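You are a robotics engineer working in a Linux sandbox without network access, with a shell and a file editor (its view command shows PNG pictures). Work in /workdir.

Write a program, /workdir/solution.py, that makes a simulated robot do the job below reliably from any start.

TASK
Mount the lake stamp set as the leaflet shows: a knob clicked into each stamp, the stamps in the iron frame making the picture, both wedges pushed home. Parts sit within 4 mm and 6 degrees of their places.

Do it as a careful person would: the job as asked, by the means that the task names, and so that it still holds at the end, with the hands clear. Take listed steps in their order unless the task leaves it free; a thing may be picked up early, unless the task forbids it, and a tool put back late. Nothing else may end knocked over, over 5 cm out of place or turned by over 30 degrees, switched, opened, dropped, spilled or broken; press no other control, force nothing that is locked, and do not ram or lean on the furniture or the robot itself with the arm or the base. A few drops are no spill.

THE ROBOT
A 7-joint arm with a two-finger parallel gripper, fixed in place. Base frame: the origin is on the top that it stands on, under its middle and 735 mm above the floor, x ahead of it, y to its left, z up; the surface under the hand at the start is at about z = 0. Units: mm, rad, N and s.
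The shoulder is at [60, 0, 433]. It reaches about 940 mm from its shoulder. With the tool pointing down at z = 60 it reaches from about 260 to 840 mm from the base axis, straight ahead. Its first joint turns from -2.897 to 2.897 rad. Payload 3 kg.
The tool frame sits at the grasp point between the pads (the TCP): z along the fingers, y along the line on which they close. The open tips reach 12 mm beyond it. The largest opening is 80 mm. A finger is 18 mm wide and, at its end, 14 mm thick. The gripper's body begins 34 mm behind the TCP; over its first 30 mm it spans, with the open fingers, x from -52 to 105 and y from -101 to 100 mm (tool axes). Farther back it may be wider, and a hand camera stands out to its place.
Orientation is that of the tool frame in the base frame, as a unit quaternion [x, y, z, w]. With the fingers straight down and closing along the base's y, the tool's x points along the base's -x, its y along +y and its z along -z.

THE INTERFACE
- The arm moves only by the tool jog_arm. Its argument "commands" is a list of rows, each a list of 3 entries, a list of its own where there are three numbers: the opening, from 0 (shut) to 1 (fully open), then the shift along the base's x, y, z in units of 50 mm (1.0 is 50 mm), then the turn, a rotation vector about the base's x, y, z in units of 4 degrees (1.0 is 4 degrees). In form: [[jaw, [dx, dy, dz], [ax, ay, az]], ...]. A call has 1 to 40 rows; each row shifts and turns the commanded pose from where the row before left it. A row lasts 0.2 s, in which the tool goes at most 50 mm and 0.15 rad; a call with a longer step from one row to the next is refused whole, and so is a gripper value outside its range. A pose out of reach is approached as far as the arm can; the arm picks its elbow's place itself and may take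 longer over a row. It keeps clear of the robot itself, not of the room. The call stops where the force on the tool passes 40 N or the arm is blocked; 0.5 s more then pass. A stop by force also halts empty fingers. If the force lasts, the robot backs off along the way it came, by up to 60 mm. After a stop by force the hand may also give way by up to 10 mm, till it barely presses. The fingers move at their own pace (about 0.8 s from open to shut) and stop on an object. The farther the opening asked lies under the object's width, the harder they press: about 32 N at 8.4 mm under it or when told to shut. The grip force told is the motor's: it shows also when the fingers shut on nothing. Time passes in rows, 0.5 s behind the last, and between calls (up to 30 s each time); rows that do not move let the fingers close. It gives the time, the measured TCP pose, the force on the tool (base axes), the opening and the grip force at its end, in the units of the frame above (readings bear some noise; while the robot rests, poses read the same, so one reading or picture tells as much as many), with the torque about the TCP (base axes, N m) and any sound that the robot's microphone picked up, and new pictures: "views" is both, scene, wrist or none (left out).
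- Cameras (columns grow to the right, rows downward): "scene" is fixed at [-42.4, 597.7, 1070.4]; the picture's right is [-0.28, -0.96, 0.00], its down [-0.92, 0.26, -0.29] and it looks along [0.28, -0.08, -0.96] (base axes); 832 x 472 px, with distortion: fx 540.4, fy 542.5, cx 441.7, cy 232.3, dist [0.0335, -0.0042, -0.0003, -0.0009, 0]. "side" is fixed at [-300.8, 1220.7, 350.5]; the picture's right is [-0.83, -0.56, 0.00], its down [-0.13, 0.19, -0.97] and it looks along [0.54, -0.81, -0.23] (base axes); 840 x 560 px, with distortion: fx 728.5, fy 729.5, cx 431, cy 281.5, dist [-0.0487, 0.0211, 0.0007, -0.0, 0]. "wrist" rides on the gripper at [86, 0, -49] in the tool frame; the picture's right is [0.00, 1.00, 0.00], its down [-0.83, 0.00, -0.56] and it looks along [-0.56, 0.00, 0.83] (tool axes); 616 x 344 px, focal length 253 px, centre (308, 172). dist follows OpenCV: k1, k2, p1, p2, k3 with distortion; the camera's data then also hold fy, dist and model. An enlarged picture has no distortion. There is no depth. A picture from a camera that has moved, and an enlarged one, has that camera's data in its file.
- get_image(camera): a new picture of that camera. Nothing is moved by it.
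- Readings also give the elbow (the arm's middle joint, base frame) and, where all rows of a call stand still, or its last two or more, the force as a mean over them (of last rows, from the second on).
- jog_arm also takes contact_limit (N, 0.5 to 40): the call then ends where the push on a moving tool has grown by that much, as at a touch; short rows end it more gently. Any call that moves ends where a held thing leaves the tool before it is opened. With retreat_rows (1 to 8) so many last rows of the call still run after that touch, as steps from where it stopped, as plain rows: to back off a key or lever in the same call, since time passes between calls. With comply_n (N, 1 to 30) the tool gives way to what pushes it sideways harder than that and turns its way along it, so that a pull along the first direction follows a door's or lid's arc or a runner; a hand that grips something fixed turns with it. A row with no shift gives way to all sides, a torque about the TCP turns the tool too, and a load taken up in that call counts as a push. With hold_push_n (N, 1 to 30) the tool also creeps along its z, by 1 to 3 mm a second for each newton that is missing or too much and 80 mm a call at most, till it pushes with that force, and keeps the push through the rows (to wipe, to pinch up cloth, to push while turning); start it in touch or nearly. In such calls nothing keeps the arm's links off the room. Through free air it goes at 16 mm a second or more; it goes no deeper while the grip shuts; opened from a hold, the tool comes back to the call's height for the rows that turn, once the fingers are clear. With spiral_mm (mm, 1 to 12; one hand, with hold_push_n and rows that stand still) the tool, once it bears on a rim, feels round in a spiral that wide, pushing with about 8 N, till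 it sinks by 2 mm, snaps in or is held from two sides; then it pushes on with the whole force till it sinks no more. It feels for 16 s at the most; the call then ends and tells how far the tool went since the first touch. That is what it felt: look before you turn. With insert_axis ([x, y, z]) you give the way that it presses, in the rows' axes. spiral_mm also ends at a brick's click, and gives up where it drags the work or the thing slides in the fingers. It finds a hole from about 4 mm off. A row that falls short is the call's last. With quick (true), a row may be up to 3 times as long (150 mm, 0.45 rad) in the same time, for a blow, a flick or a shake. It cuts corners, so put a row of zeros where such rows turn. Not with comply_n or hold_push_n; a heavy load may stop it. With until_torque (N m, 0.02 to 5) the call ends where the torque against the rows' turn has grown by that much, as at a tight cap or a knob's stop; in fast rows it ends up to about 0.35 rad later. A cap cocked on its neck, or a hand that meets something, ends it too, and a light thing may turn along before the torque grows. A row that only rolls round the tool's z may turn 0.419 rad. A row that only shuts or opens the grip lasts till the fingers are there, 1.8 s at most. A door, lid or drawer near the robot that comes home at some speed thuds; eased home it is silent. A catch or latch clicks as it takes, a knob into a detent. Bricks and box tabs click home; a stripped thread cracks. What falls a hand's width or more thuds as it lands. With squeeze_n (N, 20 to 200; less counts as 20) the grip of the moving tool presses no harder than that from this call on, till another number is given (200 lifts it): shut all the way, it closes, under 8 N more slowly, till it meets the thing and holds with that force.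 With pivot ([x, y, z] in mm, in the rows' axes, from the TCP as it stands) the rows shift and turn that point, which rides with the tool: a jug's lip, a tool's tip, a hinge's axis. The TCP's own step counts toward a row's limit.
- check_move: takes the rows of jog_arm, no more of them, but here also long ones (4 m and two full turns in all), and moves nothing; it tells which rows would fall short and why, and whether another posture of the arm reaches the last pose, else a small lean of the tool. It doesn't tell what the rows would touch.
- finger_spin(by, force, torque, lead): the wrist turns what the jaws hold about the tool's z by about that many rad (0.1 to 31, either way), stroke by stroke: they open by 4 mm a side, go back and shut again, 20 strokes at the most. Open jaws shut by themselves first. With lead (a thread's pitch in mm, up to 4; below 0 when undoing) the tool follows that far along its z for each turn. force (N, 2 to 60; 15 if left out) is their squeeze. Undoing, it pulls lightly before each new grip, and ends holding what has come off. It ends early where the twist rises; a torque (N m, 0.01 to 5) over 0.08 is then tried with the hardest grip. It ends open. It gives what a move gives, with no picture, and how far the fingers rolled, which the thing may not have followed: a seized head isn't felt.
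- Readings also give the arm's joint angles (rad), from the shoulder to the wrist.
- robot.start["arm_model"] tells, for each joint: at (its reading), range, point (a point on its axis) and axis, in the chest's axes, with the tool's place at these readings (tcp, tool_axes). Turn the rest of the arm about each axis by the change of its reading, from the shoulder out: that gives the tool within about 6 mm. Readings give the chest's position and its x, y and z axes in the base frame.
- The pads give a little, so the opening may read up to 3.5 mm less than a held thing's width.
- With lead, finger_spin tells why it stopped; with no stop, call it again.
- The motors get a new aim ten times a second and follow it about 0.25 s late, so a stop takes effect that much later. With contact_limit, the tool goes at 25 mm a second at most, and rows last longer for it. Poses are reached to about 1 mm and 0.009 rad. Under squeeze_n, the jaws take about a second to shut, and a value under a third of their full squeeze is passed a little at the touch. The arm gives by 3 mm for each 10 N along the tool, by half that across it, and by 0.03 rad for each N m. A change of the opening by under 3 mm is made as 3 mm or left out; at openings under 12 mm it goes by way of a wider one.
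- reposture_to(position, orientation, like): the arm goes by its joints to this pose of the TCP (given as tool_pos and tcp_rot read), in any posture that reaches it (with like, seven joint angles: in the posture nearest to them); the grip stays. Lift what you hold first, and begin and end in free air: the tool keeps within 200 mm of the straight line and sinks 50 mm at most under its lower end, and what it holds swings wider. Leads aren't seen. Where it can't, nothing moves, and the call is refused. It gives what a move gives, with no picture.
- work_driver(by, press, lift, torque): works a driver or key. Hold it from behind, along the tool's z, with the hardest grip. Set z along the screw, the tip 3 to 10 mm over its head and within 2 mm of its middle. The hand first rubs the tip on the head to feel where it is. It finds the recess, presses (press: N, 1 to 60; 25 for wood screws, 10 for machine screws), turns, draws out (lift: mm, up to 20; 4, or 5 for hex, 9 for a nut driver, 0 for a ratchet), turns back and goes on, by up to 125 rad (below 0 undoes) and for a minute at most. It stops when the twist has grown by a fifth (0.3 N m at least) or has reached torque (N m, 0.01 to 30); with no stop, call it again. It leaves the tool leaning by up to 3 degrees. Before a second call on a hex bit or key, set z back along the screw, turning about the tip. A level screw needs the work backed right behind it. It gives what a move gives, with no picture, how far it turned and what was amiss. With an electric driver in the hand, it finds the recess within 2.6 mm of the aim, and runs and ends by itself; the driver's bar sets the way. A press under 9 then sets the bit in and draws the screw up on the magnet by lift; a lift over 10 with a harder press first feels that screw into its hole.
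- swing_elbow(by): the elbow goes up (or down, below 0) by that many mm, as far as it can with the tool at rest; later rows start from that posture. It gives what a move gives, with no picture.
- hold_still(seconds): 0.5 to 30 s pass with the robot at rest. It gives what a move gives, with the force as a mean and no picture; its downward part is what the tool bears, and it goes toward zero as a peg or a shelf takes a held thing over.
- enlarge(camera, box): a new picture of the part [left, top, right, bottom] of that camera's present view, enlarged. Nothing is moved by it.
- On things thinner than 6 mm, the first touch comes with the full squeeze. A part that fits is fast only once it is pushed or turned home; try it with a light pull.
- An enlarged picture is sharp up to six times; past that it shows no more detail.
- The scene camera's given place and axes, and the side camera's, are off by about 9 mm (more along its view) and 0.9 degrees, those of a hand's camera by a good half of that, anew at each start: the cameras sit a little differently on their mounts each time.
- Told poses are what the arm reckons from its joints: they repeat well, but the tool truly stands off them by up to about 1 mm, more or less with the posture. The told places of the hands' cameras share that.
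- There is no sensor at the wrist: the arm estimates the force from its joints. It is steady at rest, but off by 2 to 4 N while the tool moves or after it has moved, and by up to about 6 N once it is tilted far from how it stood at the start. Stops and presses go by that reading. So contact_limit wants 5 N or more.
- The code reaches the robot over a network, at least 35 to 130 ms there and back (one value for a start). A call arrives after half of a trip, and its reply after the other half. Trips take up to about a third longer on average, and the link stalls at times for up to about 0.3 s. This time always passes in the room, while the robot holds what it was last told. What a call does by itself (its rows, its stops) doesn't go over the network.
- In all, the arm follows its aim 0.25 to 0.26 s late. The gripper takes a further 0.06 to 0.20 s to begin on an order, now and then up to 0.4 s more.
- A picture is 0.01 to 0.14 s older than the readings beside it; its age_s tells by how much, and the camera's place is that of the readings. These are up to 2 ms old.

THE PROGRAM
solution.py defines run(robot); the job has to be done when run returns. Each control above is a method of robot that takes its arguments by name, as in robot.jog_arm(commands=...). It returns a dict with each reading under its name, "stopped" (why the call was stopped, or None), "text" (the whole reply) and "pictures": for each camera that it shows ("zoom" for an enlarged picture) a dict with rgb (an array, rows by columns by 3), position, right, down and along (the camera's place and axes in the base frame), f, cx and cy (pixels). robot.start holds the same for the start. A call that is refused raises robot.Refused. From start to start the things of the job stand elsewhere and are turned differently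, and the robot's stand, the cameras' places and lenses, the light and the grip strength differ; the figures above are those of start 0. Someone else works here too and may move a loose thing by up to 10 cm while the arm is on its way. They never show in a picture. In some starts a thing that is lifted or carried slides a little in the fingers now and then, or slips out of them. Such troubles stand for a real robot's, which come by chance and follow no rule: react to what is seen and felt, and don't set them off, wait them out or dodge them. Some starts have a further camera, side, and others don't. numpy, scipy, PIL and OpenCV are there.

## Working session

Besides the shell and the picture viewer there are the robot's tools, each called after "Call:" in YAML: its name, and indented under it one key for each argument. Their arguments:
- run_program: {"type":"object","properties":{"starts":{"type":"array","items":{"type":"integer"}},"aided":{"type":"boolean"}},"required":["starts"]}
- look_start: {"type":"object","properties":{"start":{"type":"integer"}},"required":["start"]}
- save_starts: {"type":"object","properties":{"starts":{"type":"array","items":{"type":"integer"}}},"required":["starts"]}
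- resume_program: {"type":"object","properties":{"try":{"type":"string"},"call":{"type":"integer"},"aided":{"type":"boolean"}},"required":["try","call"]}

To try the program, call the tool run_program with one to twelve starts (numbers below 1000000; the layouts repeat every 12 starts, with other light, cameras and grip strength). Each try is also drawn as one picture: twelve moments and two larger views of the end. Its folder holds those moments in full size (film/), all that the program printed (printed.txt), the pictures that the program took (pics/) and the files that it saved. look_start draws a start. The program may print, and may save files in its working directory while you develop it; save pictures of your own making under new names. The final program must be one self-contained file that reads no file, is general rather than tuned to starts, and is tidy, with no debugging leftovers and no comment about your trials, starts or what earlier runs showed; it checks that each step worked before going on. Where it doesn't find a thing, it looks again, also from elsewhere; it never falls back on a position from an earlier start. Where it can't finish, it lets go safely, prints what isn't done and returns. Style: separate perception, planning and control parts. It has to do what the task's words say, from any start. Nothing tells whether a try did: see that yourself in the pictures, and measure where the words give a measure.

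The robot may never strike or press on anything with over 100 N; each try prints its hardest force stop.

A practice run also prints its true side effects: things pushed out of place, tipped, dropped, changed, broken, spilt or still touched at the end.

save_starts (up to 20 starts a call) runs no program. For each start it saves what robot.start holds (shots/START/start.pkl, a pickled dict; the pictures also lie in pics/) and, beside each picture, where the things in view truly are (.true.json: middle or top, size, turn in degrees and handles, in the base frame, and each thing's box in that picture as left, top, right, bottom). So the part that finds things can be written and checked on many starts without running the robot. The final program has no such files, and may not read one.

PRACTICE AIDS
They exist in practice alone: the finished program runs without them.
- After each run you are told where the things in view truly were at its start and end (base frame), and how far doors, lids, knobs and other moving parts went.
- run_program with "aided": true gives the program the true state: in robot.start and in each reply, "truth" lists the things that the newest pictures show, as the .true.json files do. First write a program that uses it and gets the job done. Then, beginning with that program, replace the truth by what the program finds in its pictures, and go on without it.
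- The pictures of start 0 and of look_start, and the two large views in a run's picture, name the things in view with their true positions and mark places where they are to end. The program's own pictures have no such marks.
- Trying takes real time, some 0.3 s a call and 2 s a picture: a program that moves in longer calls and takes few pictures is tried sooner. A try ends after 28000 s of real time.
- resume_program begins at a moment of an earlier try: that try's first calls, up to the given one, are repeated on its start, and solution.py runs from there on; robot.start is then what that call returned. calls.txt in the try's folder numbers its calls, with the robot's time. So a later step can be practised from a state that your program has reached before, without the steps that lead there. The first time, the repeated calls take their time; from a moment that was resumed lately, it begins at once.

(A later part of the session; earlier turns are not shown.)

```bash
cd /workdir; ls; ls dev src 2>/dev/null; ls dev/src; wc -l dev/src/* src/* 2>/dev/null; cat dev/build.py; cat dev/hook.py dev/j.py dev/n.sh dev/ed.py
```

```text
dev
pics
runs
shots
solution.py
src
start0
dev:
_e.py
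a.png
b.png
build.py
c.png
c1.py
c2.py
cal.pkl
cal.py
cal0.pkl
common.py
d1.py
d2.py
e1.py
e2.py
e3.py
e4.py
e5.py
e6.py
ed.py
hook.py
j.py
kfit.py
knobs.pkl
lay.py
lib0.py
m0.png
m1.png
m2.png
meas.py
meas2.py
meas3.py
n.sh
pic.npy
plan.py
scenes.pkl
show.py
show2.py
sol.py
t.py
t2.py
t3.py
t4.py
t5.py
tpl.py
tpl0.pkl
tpl2.py
why.py
why2.py
x0.npy

src:
00_head.py
10_kit.py
12_picture.py
20_view.py
21_frame.py
22_stamps.py
24_outlines.py
30_scene.py
40_arm.py
42_routes.py
44_grasps.py
60_control.py
62_pilot.py
64_eyes.py
66_hand.py
80_job.py
   140 src/00_head.py
   132 src/10_kit.py
    60 src/12_picture.py
   138 src/20_view.py
   188 src/21_frame.py
   123 src/22_stamps.py
   205 src/24_outlines.py
   117 src/30_scene.py
    98 src/40_arm.py
    65 src/42_routes.py
   314 src/44_grasps.py
   103 src/60_control.py
    54 src/62_pilot.py
   189 src/64_eyes.py
   156 src/66_hand.py
   128 src/80_job.py
  2210 total
import glob,sys,os
os.chdir('/workdir')
src=''.join(open(f).read() for f in sorted(glob.glob('src/*.py'))).rstrip()+'\n'
open('dev/sol.py','w').write(src)
if len(sys.argv)>1:
    open('solution.py','w').write(src+''.join('\n\n'+open('dev/'+a).read() for a in sys.argv[1:] if a!='final'))
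import pickle,time,builtins
np.set_printoptions(precision=1,suppress=True,linewidth=200)
LOG=[]; OUT=[]; STATE={'t':0,'truth':[],'calls':0}
def note(*a):
    OUT.append('%4d %6.1f '%(STATE['calls'],STATE['t'])+' '.join(str(x) for x in a))
class Spy:
    def __init__(s,r): s._r=r; s.start=r.start; s.Refused=r.Refused
    def __getattr__(s,n):
        f=getattr(s._r,n)
        def g(**k):
            r=f(**k); STATE['calls']+=1
            if isinstance(r,dict):
                STATE['t']=r.get('t',STATE['t'])
                if r.get('truth') and r.get('pictures'): STATE['truth']=r['truth']
                if r.get('stopped') or r.get('heard'): note('  !',n,str(r.get('stopped'))[:50],'heard',r.get('heard'),'f',r.get('ft_force'),'w',r.get('gripper_width'),'at',place(inverse(SC[0].kit),r['tool_pos']) if SC[0].kit is not None else '')
            return r
        return g
def spy_fit(f):
    def g(views,guess,spread,axes=None,others=()):
        kind=guess.design.kind
        r=f(views,guess,spread,axes,others); import sys
        who=sys._getframe(1).f_code.co_name; tr=[t for t in STATE['truth'] if guess.design.name in t['name']]
        t=min(tr,key=lambda t:length(t['centre']-r.middle)) if tr else None
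        ok=t is not None and (kind!='knob' or length(t['centre']-r.middle)<12)
        note('  fit',who,guess.design.name,'m%.2f'%r.match,'at',place(inverse(SC[0].kit),r.middle),'tilt %.1f'%tilt_of(r.pose),'moved',r.middle-guess.middle,'%.1f'%length(turn_between(guess.pose,r.pose)),*(['err',r.middle-t['centre'],'tt',t.get('tilt')] if ok else []),*(['SLIDE',(t['centre']-guess.middle)@axes[:3,:3]] if ok and who=='check_held' else []),'#%d'%len(LOG))
        LOG.append(dict(who=who,name=guess.design.name,guess=guess.pose,pose=r.pose,match=r.match,spread=spread,axes=axes,others=[(o.design.name,o.pose) for o in others],truth=t,
            views=[dict(jpg=cv2.imencode('.jpg',v.rgb.astype('u1'),[1,95,cv2.IMWRITE_JPEG_SAMPLING_FACTOR,cv2.IMWRITE_JPEG_SAMPLING_FACTOR_444])[1],pose=v.pose,screens=v.screens.astype('f4'),f=v.focus[0],cx=v.centre[0]+.5,cy=v.centre[1]+.5) for v in views]))
        return r
    return g
fit_part=spy_fit(fit_part)
SC=[]
_si=Scene.__init__
def _init(s): _si(s); SC.append(s)
Scene.__init__=_init
def dump_scene(name='scene.pkl'):
    s=SC[0]; pickle.dump(dict(kit=s.kit,leaflet=s.leaflet,things=[(t.design.name,t.pose,t.inspected,t.knobbed) for t in s.things]),open(name,'wb'))
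def spy_call(cls,n,show=None):
    f=getattr(cls,n)
    def g(s,*a,**k):
        note(n,*[x.design.name if isinstance(x,Thing) else x.name if isinstance(x,Design) else 'cost %.1f open %.1f tilt %.0f'%(x.cost,x.opening,180-tilt_of(x.tool)) if isinstance(x,Reach) else '' for x in a])
        try: r=f(s,*a,**k)
        except Setback as e: note('  SETBACK in',n,e); raise
        if show: note('  ',n,'->',show(s,r))
        return r
    setattr(cls,n,g)
def finish():
    dump_scene('end.pkl'); pickle.dump(LOG,open('fits.pkl','wb')); open('notes.txt','w').write('\n'.join(OUT)+'\n')
for _c,_n in ((Hand,'grip'),(Eyes,'search'),(Hand,'shove'),(Hand,'lay_down'),(Hand,'stand'),(Hand,'set_stamp'),(Hand,'click_knob'),(Hand,'set_wedge'),(Job,'relay'),(Eyes,'overview'),(Pilot,'change_posture'),(Pilot,'draw_out'),(Arm,'raise_elbow')): spy_call(_c,_n)
spy_call(Arm,'feel',lambda s,r:'%.1f f %s w %.1f'%(r,s.force,s.width))
spy_call(Arm,'press',lambda s,r:'%s z %.1f f %s'%(r,s.pose[2,3]-SC[0].kit[2,3],s.force))
spy_call(Arm,'set_fingers',lambda s,r:'%.1f'%s.width) if 0 else 0
_a=Eyes.accept
def _accept(s,t,f):
    r=_a(s,t,f); tr=[x for x in STATE['truth'] if f.design.name in x['name']]; x=min(tr,key=lambda x:length(x['centre']-f.middle)) if tr else None
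    note('  accept',r,f.design.name,'m%.2f'%f.match,'at',place(inverse(SC[0].kit),f.middle),'tilt %.0f'%tilt_of(f.pose),*(['err',f.middle-x['centre'],'tt',x.get('tilt')] if x and (f.design is not KNOB or length(f.middle-x['centre'])<15) else [])); return r
Eyes.accept=_accept
_h=Hand.hold
def _hold(s,t=None,tool=None):
    if t is not None and s.held is None: note('  hold w %.1f of %.1f'%(s.arm.width,s.planned.width))
    _h(s,t,tool)
Hand.hold=_hold
_f=follow_frame
def follow_frame(v,k):
    r=_f(v,k); note('  follow',None if r is None else (origin(inverse(k)@r),turn_between(k,r)[2].round(2))); return r
_p=Job.attempt
def _attempt(s,name,step):
    note('=====',name); r=_p(s,name,step)
    return r
Job.attempt=_attempt
_u=Eyes.update
def _update(s):
    _u(s); STATE['u']=STATE.get('u',0)+1; dump_scene('scene%d.pkl'%STATE['u']); note('scene',STATE['u'])
Eyes.update=_update
_print=print
def print(*a):
    note('PRINT',*a); _print(STATE['calls'],str(a[0])[:70])
    if 'in sight' in a[0]: raise KeyboardInterrupt
def run(robot):
    try: Job(Spy(robot)).run()
    except KeyboardInterrupt: pass
    finally:
        s=SC[0]
        for t in s.things:
            if s.is_mounted(t): note('final',t.design.name,*s.offset(t))
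        finish()
#!/bin/bash
# n.sh run from lines
sed -n "/$2/,\$p" /workdir/runs/$1/notes.txt | grep -v "feel *$\|overview  $\|press$\|PRINT\|fit inspect\|scene [0-9]\|SETBACK in relay" | sed -E 's/^ *([0-9]+) +[0-9.]+ /\1 /; s/  +/ /g; s/stopped in row ([0-9]+): the force on the tool changed by/touch\1/; s/ heard None//' | cut -c1-140 | head -$3
import os; os.chdir('/workdir')
def sub(f,a,b,n=1):
    f=f if '/' in f else [os.path.join('src',x) for x in os.listdir('src') if x.startswith(f)][0]
    s=open(f).read(); assert a in s,(f,a); open(f,'w').write(s.replace(a,b,n))
def between(f,a,b,new):
    f=f if '/' in f else [os.path.join('src',x) for x in os.listdir('src') if x.startswith(f)][0]
    s=open(f).read(); i=s.index(a); j=s.index(b,i) if b else len(s); open(f,'w').write(s[:i]+new+s[j:])ls: cannot access 'dev/src': No such file or directory
```

```bash
cd /workdir; cat src/00_head.py src/10_kit.py src/30_scene.py src/40_arm.py
```

```text
"""Mount the lake stamp set in the order of its leaflet.

Row by row from the back, three stamps go into the iron frame and a knob is clicked into each;
then the short wedge and the long wedge are pushed home. A lying knob is first stood in a rack,
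so that it can be taken from above. Lengths are in mm and angles in degrees, but for the arm's
joints. Poses are 4 x 4 matrices in the base frame unless their name or comment tells otherwise.
"""
import base64
import functools
import itertools
from dataclasses import dataclass, replace

import cv2
import numpy as np
from scipy.optimize import least_squares
from scipy.spatial.transform import Rotation


class Setback(Exception):
    """A step has not worked; the job looks again and tries anew."""


# ======================================================================================
# Geometry
# ======================================================================================

def shift(x=0.0, y=0.0, z=0.0):
    pose = np.eye(4)
    pose[:3, 3] = x, y, z
    return pose


def turn(x=0.0, y=0.0, z=0.0):
    """The pose that turns by this rotation vector."""
    pose = np.eye(4)
    pose[:3, :3] = Rotation.from_rotvec([x, y, z], degrees=True).as_matrix()
    return pose


def nudge(step):
    """The pose for a shift (first three numbers) and a rotation vector (last three)."""
    return shift(*step[:3]) @ turn(*step[3:])


def moved(pose, offset):
    """The pose shifted along the base's axes."""
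    return shift(*offset) @ pose


def inverse(pose):
    return np.linalg.inv(pose)


def place(pose, points):
    """Points moved by a pose; a stack of poses gives a stack of point sets."""
    points = np.asarray(points, float)
    if points.ndim == 1:
        return pose[..., :3, :3] @ points + pose[..., :3, 3]
    return points @ np.swapaxes(pose[..., :3, :3], -1, -2) + pose[..., None, :3, 3]


def origin(pose):
    return pose[..., :3, 3]


def length(vectors):
    return np.linalg.norm(vectors, axis=-1)


def unit(vectors):
    return vectors / np.maximum(length(vectors), 1e-9)[..., None]


def turn_between(start, end):
    """The rotation vector, in base axes, that takes one pose to another."""
    change = end[..., :3, :3] @ np.swapaxes(start[..., :3, :3], -1, -2)
    return Rotation.from_matrix(change).as_rotvec(degrees=True)


def separation(first, second):
    """How far apart two poses are; a degree counts as a mm."""
    return length(origin(first) - origin(second)) + length(turn_between(first, second))


def heading(vector):
    return np.degrees(np.arctan2(vector[..., 1], vector[..., 0]))


def wrapped(angle):
    return (angle + 180) % 360 - 180


def tilt_of(pose):
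    """How far the pose's z axis is from pointing up."""
    return np.degrees(np.arccos(np.clip(pose[..., 2, 2], -1, 1)))


def box(low, high):
    """A box, as the matrix that maps the cube from -1 to 1 on it."""
    low, high = np.array(low, float), np.array(high, float)
    return shift(*(low + high) / 2) @ np.diag([*np.abs(high - low) / 2, 1])


def slab(x, y, width, depth, top, bottom=0.0):
    return box((x - width / 2, y - depth / 2, bottom), (x + width / 2, y + depth / 2, top))


def corners(boxes):
    return place(boxes, list(itertools.product((-1, 1), repeat=3)))


def gaps(first, second):
    """The least distance that parts two boxes, pair by pair; 0 or less where they meet."""
    ours, theirs = np.swapaxes(first[:, :3, :3], 1, 2), np.swapaxes(second[:, :3, :3], 1, 2)
    edges = np.concatenate([ours, theirs], 1)
    crossed = np.cross(ours[:, :, None], theirs[:, None]).reshape(-1, 9, 3)
    axes = unit(np.concatenate([edges, crossed], 1))
    apart = np.abs(axes @ (origin(first) - origin(second))[..., None])[..., 0]
    return (apart - np.abs(axes @ np.swapaxes(edges, 1, 2)).sum(2)).max(1)


def clearance(bodies, obstacles, ample=20.0):
    """How near each body (a row of boxes) comes to the obstacles, up to an ample distance."""
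    ours, theirs = np.abs(bodies[..., :3, :3]).sum(-1), np.abs(obstacles[:, :3, :3]).sum(-1)
    apart = np.abs(origin(bodies)[:, :, None] - origin(obstacles)) - ours[:, :, None] - theirs
    body, part, obstacle = np.nonzero(apart.max(-1) < ample)
    nearest = np.full(len(bodies), ample)
    np.minimum.at(nearest, body, gaps(bodies[body, part], obstacles[obstacle]))
    return nearest


def lathe(profile, sides=20):
    """Points on a body of revolution about z, from (height, radius) pairs."""
    angles = np.linspace(0, 2 * np.pi, sides, endpoint=False)
    return np.array([(r * np.cos(a), r * np.sin(a), z) for z, r in profile for a in angles])


DOWN = turn(y=180)
NO_BOXES = np.zeros((0, 4, 4))


# ======================================================================================
# The kit
# Its axes: origin on the table under the iron frame's middle, x to the picture's right,
# y towards the leaflet.
# ======================================================================================

MAT_SIZE, MAT_TOP = (680, 330), 6.0
FRAME_OUTER, FRAME_INNER, FRAME_MOUTH = (188.5, 142.3), (168.5, 122.5), (172.2, 125.8)
FRAME_TOP, FRAME_FLOOR, BRASS_WIDTH = 26.0, 11.0, 60.4
RACK_TOP = 18.0
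RACKS = [slab(230, 60, 178, 24, RACK_TOP), slab(-215, 125, 228, 24, RACK_TOP)]
RACK_HOLES = [(155 + 50 * i, 60, RACK_TOP) for i in range(4)] + \
             [(-115 - 50 * i, 125, RACK_TOP) for i in range(5)]
WEDGE_STANDS = [slab(215, 128, 126, 22, 20), slab(0, -122, 181, 22, 20)]
FRAME_WALLS = [slab(side * 89.25, 0, 10, 142.5, FRAME_TOP) for side in (-1, 1)] + \
              [slab(0, side * 66.25, 188.5, 10, FRAME_TOP) for side in (-1, 1)]
FRAME_ROOM = slab(0, 0, *FRAME_OUTER, 80)
ROOM_WALL = slab(0, 440, 2400, 110, 1200)
FIXTURES = np.array([*FRAME_WALLS, *RACKS, *WEDGE_STANDS, ROOM_WALL])
GROUND = np.array([slab(0, 0, 4000, 4000, 0, -200), slab(0, 0, *MAT_SIZE, MAT_TOP, -200),
                   slab(0, 0, *FRAME_INNER, FRAME_FLOOR, -200)])

# The leaflet stands behind the mat. Its axes: origin at the middle of its foot, z up its face.
LEAFLET_WIDTH, LEAFLET_LEAN = 420.0, turn(x=-27.7)
LEAFLET_REST = shift(0, 182, 0) @ LEAFLET_LEAN
LEAFLET = box((-LEAFLET_WIDTH / 2 - 2, -1, -10), (LEAFLET_WIDTH / 2 + 2, 150, 310))

# A stamp's axes: origin at its hole, in the top face; x and y as in the picture.
STAMP_HEIGHT = 20.0
STAMP_ROWS = [(35, {"treetop": 63, "cloud": 41, "bird": 53}),
              (45, {"trunk": 49, "hillside": 71, "peak": 37}),
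              (31, {"ripple": 43, "shore": 67, "bay": 47})]

# A knob's axes: origin at the tip of its peg, z towards its head.
KNOB_LENGTH, KNOB_PEG, KNOB_HEAD, KNOB_WIDTH = 41.0, 10.0, 33.0, 17.0
KNOB_PROFILE = [(0, 2.5), (1.3, 3.75), (9.9, 3.75), (10, 6), (13, 6), (19, 5), (27, 8.5), (38.5, 8.5),
                (40.3, 7), (41, 4.5)]
KNOB_SLOPE, KNOB_LYING_HEIGHT = 9.0, 7.4  # of its axis and its middle, as it lies on peg and head
SEATED = shift(z=-KNOB_PEG)  # a knob in the axes of the hole that it stands in

# A wedge's axes: origin under the middle of its blade, x along it, z up its handle.
WEDGE_THICKNESS, WEDGE_BLADE, WEDGE_HEIGHT, WEDGE_HANDLE = 8.0, 24.0, 66.0, 28.0


@dataclass(eq=False)
class Design:
    """What a part is like, and its pose in the kit's axes once it is mounted."""
    name: str
    kind: str
    size: tuple
    boxes: np.ndarray
    hulls: list  # the points of each of its convex parts
    painted: list  # the same for what has its one strong colour: of a stamp, the red rubber
    home: np.ndarray = None

    @property
    def title(self):
        return self.kind if self.name == self.kind else f"{self.name} {self.kind}"


def stamp_designs():
    designs, back = {}, FRAME_INNER[1] / 2 - 0.5
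    for depth, row in STAMP_ROWS:
        left = -FRAME_INNER[0] / 2 + 0.5
        for name, width in row.items():
            home = shift(left + width / 2, back - depth / 2, FRAME_FLOOR + STAMP_HEIGHT)
            boxes = np.array([slab(0, 0, width, depth, 0, -STAMP_HEIGHT)])
            rubber = corners(np.array([slab(0, 0, width - 3, depth - 3, 1 - STAMP_HEIGHT, -STAMP_HEIGHT)]))
            designs[name] = Design(name, "stamp", (width, depth), boxes, corners(boxes), rubber, home)
            left += width + 1
        back -= depth + 1
    return designs


def wedge_design(name, span, home):
    boxes = np.array([slab(0, 0, span, WEDGE_THICKNESS, WEDGE_BLADE),
                      slab(0, 0, WEDGE_HANDLE, WEDGE_THICKNESS, WEDGE_HEIGHT, WEDGE_BLADE)])
    return Design(name, "wedge", (span, WEDGE_THICKNESS), boxes, corners(boxes), corners(boxes), home)


STAMPS = stamp_designs()
KNOB_HULLS = [lathe(KNOB_PROFILE[:3]), lathe(KNOB_PROFILE[3:6]), lathe(KNOB_PROFILE[5:])]
KNOB_BOXES = np.array([slab(0, 0, 7.5, 7.5, 10), slab(0, 0, 12, 12, 23, 10), slab(0, 0, 17, 17, 41, 23)])
KNOB = Design("knob", "knob", (KNOB_WIDTH, KNOB_WIDTH), KNOB_BOXES, KNOB_HULLS, KNOB_HULLS)
WEDGES = {"short": wedge_design("short", 112, shift(80, 4.2, FRAME_FLOOR) @ turn(z=90)),
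          "long": wedge_design("long", 167, shift(0, -57, FRAME_FLOOR))}
WEDGE_RESTS = {"short": shift(215, 128, MAT_TOP), "long": shift(0, -122, MAT_TOP)}


@dataclass(eq=False)
class Thing:
    """A part where it was last seen, and how well it matched the pictures there."""
    design: Design
    pose: np.ndarray
    match: float = 0.0
    inspected: bool = False  # seen from close by
    knobbed: bool = False  # of a stamp: its knob has clicked in

    @property
    def boxes(self):
        own = self.pose @ self.design.boxes
        return np.concatenate([own, self.knob.boxes]) if self.knobbed else own

    @property
    def knob(self):
        return Thing(KNOB, self.pose @ SEATED)

    @property
    def hulls(self):
        return [place(self.pose, hull) for hull in self.design.hulls]

    @property
    def painted(self):
        return [place(self.pose, hull) for hull in self.design.painted]

    @property
    def middle(self):
        points = corners(self.design.boxes).reshape(-1, 3)
        return place(self.pose, (points.min(0) + points.max(0)) / 2)


def ground_height(kit, point):
    """The height of the table, the mat or the frame's floor under a point."""
    local = place(inverse(GROUND) @ inverse(kit), point)
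    return max(place(kit @ top, (0, 0, 1))[2] for top in GROUND[(np.abs(local[:, :2]) < 1).all(1)])


def lying_knob(x, y, ground, yaw, slope=KNOB_SLOPE):
    """The pose of a knob whose middle lies over a point; the yaw runs from its peg to its head."""
    height = np.interp(slope, (0, KNOB_SLOPE), (KNOB_WIDTH / 2, KNOB_LYING_HEIGHT))
    return shift(x, y, ground + height) @ turn(z=yaw) @ turn(y=90 - slope) @ shift(z=-KNOB_LENGTH / 2)


# ======================================================================================
# Perception: what is known of the table
# ======================================================================================

class Scene:
    """The kit's pose and the parts where they were last seen, but for the one in the hand."""

    def __init__(self):
        self.kit, self.leaflet, self.things = None, None, []
        self.mirages = []  # sightings that a closer look has not borne out

    def fixtures(self):
        if self.kit is None:
            return ROBOT_STAND
        leaflet = self.kit @ LEAFLET_REST @ np.diag([2, 1, 1, 1]) if self.leaflet is None else self.leaflet
        return np.concatenate([ROBOT_STAND, self.kit @ FIXTURES, [leaflet @ LEAFLET]])

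    def obstacles(self, without=None):
        others = [thing.boxes for thing in self.things if thing is not without]
        return np.concatenate([self.fixtures(), *others])

    def all_of(self, design):
        return [thing for thing in self.things if thing.design is design]

    def knobs(self):
        """All knobs, also those in stamps."""
        return self.all_of(KNOB) + [thing.knob for thing in self.things if thing.knobbed]

    def neighbours(self, thing):
        """The other parts round a part; the knobs in stamps count as parts of their own."""
        others = [other for other in self.things if other is not thing]
        others += [stamp.knob for stamp in self.things if stamp.knobbed]
        return [other for other in others if length(other.middle - thing.middle) < 130]

    def missing(self):
        """The designs of which fewer parts are known than the kit has."""
        single = [design for design in (*STAMPS.values(), *WEDGES.values()) if not self.all_of(design)]
        return single + [KNOB] * (len(self.knobs()) < len(STAMPS))

    def credit(self, thing):
        """A part's match, less for each mm that it would reach into the ground or the leaflet."""
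        solids = np.concatenate([self.kit @ GROUND, [self.leaflet @ LEAFLET]])
        inside = 1 - np.abs(place(inverse(solids), np.concatenate(thing.hulls)))
        depth = (inside * np.linalg.norm(solids[:, :3, :3], axis=1)[:, None]).min(-1).max()
        return thing.match - 0.04 * max(0, depth - 3)

    def is_near_kit(self, point):
        return (np.abs(place(inverse(self.kit), point)[:2]) < (460, 350)).all()

    def forget(self, thing):
        if thing in self.things:
            self.things.remove(thing)

    def follow(self, kit):
        """Takes over a new pose of the kit; the parts on its mat have moved with it."""
        for thing in self.things:
            if ground_height(self.kit, thing.middle) > self.kit[2, 3] + 1:
                thing.pose = kit @ inverse(self.kit) @ thing.pose
        self.kit = kit

    def note(self, thing):
        """Keeps a part that has been sighted, if it can be real and is not known better."""
        rivals = [old for old in self.all_of(thing.design)
                  if thing.design is not KNOB or length(old.middle - thing.middle) < 11]
        doubts = [old for old in self.mirages if length(old.middle - thing.middle) < 20]
        real = self.is_near_kit(thing.middle) and self.credit(thing) > thing.match - 0.15 and len(doubts) < 2
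        if real and not any(old.inspected or old.knobbed or old.match > thing.match for old in rivals):
            self.things = [old for old in self.things if old not in rivals] + [thing]

    def note_parts(self, view, middle, half):
        """Keeps the parts that a view shows lying as usual round a point on the mat."""
        sure = [thing.design for thing in self.things if thing.inspected]
        stamps = [design for design in STAMPS.values() if design not in sure]
        for thing in (*find_stamps(view, middle + (0, 0, STAMP_HEIGHT - 2), half, stamps),
                      *find_knobs(view, self.kit, middle + (0, 0, KNOB_LYING_HEIGHT), half, self.knobs())):
            self.note(thing)

    def note_toppled(self, view, middle, half, design):
        """Keeps what may be a missing part in an unusual attitude: by its face, or by its colour."""
        point = middle + (0, 0, STAMP_HEIGHT)
        if design.kind == "stamp":
            for stamp in find_stamps(view, point, half, [design], toppled=True):
                self.note(stamp)
        patches = Patches(view, design, point, self.knobs() + self.things)
        least = {"knob": 90, "stamp": 250, "wedge": 500}[design.kind]
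        spots = patches.points[(patches.areas > least) & (patches.areas < 25 * least)]
        for spot in spots[np.argsort(length(spots - point))]:
            if length(spot - point) < half and design in self.missing():
                thing = Thing(design, turn(x=180 if design.kind == "stamp" else 90))
                self.note(replace(thing, pose=moved(thing.pose, spot - thing.middle)))

    def offset(self, thing):
        """A part's shift and turn from its place, in the kit's axes."""
        pose, home = inverse(self.kit) @ thing.pose, thing.design.home
        return origin(pose) - origin(home), turn_between(home, pose)

    def is_mounted(self, thing):
        """Whether a part is in its place. Stamps have some slack, which the wedges take out."""
        if thing.design is KNOB:
            return False
        offset, twist = self.offset(thing)
        if thing.design.kind == "wedge":
            twist[2] = wrapped(2 * twist[2]) / 2
        return length(offset[:2]) < 5.5 and abs(offset[2]) < 2 and length(twist) < 5.5

    def strays(self):
        """The parts that lie in or on the frame without being in their places."""
        room = np.array([self.kit @ FRAME_ROOM @ np.diag([0.97, 0.97, 1, 1])])
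        return [thing for thing in self.things
                if not self.is_mounted(thing) and clearance(thing.boxes[None], room)[0] < -1]

    def outline(self, thing):
        """The least and the greatest x, y and z of a part, in the kit's axes."""
        points = place(inverse(self.kit), np.concatenate(thing.hulls))
        return points.min(0), points.max(0)


# ======================================================================================
# Planning: the robot's shape and reach
# ======================================================================================

FULL_OPENING, FINGER_TIP = 80.0, 12.0
CAMERA = shift(86, 0, -49) @ turn(y=-34.3) @ turn(z=90)
HAND = np.array([box((-22, -103, -60), (22, 103, -34)),
                 box((-33, -108, -110), (33, 108, -60)),
                 box((-50, -50, -250), (50, 50, -110)),
                 box((-54, -20, -86), (-20, 20, -43)),
                 box((30, -22, -104), (95, 22, -76)),
                 CAMERA @ box((-22, -11, -36), (22, 17, -6))])
FINGER = np.array([box((-9, 0, -6), (9, 14.4, FINGER_TIP)),
                   box((-10.5, 0, -20), (10.5, 21, -6)),
                   box((-11, 0, -34), (11, 27, -20))])
WRIST = box((-60, -60, -60), (60, 60, 60))
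ROBOT_STAND = np.array([box((-200, -131, 58), (149, 219, 101)),
                        box((-200, -131, 0), (149, 150, 58)),
                        box((-40, -85, 0), (138, 85, 520)),
                        box((-215, 130, 0), (-105, 240, 1200))])


def finger_boxes(opening):
    """Both fingers, in the tool's axes."""
    finger = shift(y=opening / 2) @ FINGER
    return np.concatenate([finger, turn(z=180) @ finger])


class Chain:
    """The arm's kinematics. Joints and poses come in stacks."""

    REST = np.array([0, 0.3, 0, 2.0, 0, 0.84, 0])
    PULL = np.array([0, 0, 0.3, 0, 0.1, 0, 0])
    STRETCHED = 0.6

    def __init__(self, start):
        model = start["arm_model"]
        chest, tool = shift(*start["chest position"]), shift(*model["tcp"])
        chest[:3, :3] = np.transpose(start["chest axes"])
        tool[:3, :3] = Rotation.from_matrix(np.transpose(model["tool_axes"])).as_matrix()
        self.tool, self.at = chest @ tool, np.array(model["at"])
        self.points = place(chest, model["point"])
        self.axes = unit(np.array(model["axis"]) @ chest[:3, :3].T)
        self.low, self.high = (np.array(model["range"]) + (0.08, -0.08)).T
        self.low[3] = self.STRETCHED

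    def forward(self, joints):
        """The tool's poses, and each joint's point and axis."""
        link, points, axes = np.tile(np.eye(4), (len(joints), 1, 1)), [], []
        for point, axis, angle in zip(self.points, self.axes, (joints - self.at).T):
            points.append(place(link, point))
            axes.append(link[:, :3, :3] @ axis)
            step = np.tile(np.eye(4), (len(joints), 1, 1))
            step[:, :3, :3] = Rotation.from_rotvec(angle[:, None] * axis).as_matrix()
            step[:, :3, 3] = point - step[:, :3, :3] @ point
            link = link @ step
        return link @ self.tool, np.stack(points, 1), np.stack(axes, 1)

    def first_guess(self, poses):
        joints = np.tile(self.REST, (len(poses), 1))
        joints[:, 0] = np.radians(heading(place(poses, (0, 0, -200)) - self.points[0]))
        spin = joints[:, 0] - np.radians(heading(poses[:, :3, 1]) - 90)
        middle = (self.low[6] + self.high[6]) / 2
        joints[:, 6] = middle + np.radians(wrapped(np.degrees(spin - middle)))
        return joints

    def solve(self, poses, joints=None):
        """Joints that reach these poses with the elbow high, and their strain (inf: too far)."""
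        joints = self.first_guess(poses) if joints is None else joints
        for step in range(30):
            joints = np.clip(joints, self.low, self.high)
            tools, points, axes = self.forward(joints)
            miss = np.hstack([(origin(poses) - origin(tools)) / 300,
                              np.radians(turn_between(tools, poses))])
            if step == 29:
                break
            rates = np.concatenate([np.cross(axes, origin(tools)[:, None] - points) / 300, axes], 2)
            pull = -joints * self.PULL * (step < 18)
            downhill = (rates @ miss[..., None])[..., 0]
            held = (joints <= self.low) & (downhill < 0) | (joints >= self.high) & (downhill > 0)
            rates[held] = 0
            across = np.swapaxes(rates, 1, 2)
            wanted = miss[..., None] - across @ pull[..., None]
            change = pull + (rates @ np.linalg.solve(across @ rates + 2e-3 * np.eye(6), wanted))[..., 0]
            joints = joints + change / np.maximum(1, np.abs(change).max(1, keepdims=True) / 0.5)
        return joints, np.where(length(miss) < 0.004, self.strain(joints), np.inf)

    def strain(self, joints):
        """How awkward a posture is: near a joint's limit, or with the arm twisted."""
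        room = np.minimum(joints - self.low, self.high - joints)
        return (np.maximum(0, 1 - room / 0.35) ** 2).sum(1) + joints[:, 2] ** 2 + 0.3 * joints[:, 4] ** 2

    def wrist_boxes(self, joints):
        boxes = np.tile(WRIST, (len(joints), 1, 1, 1))
        boxes[:, 0, :3, 3] = self.forward(joints)[1][:, 5]
        return boxes
```

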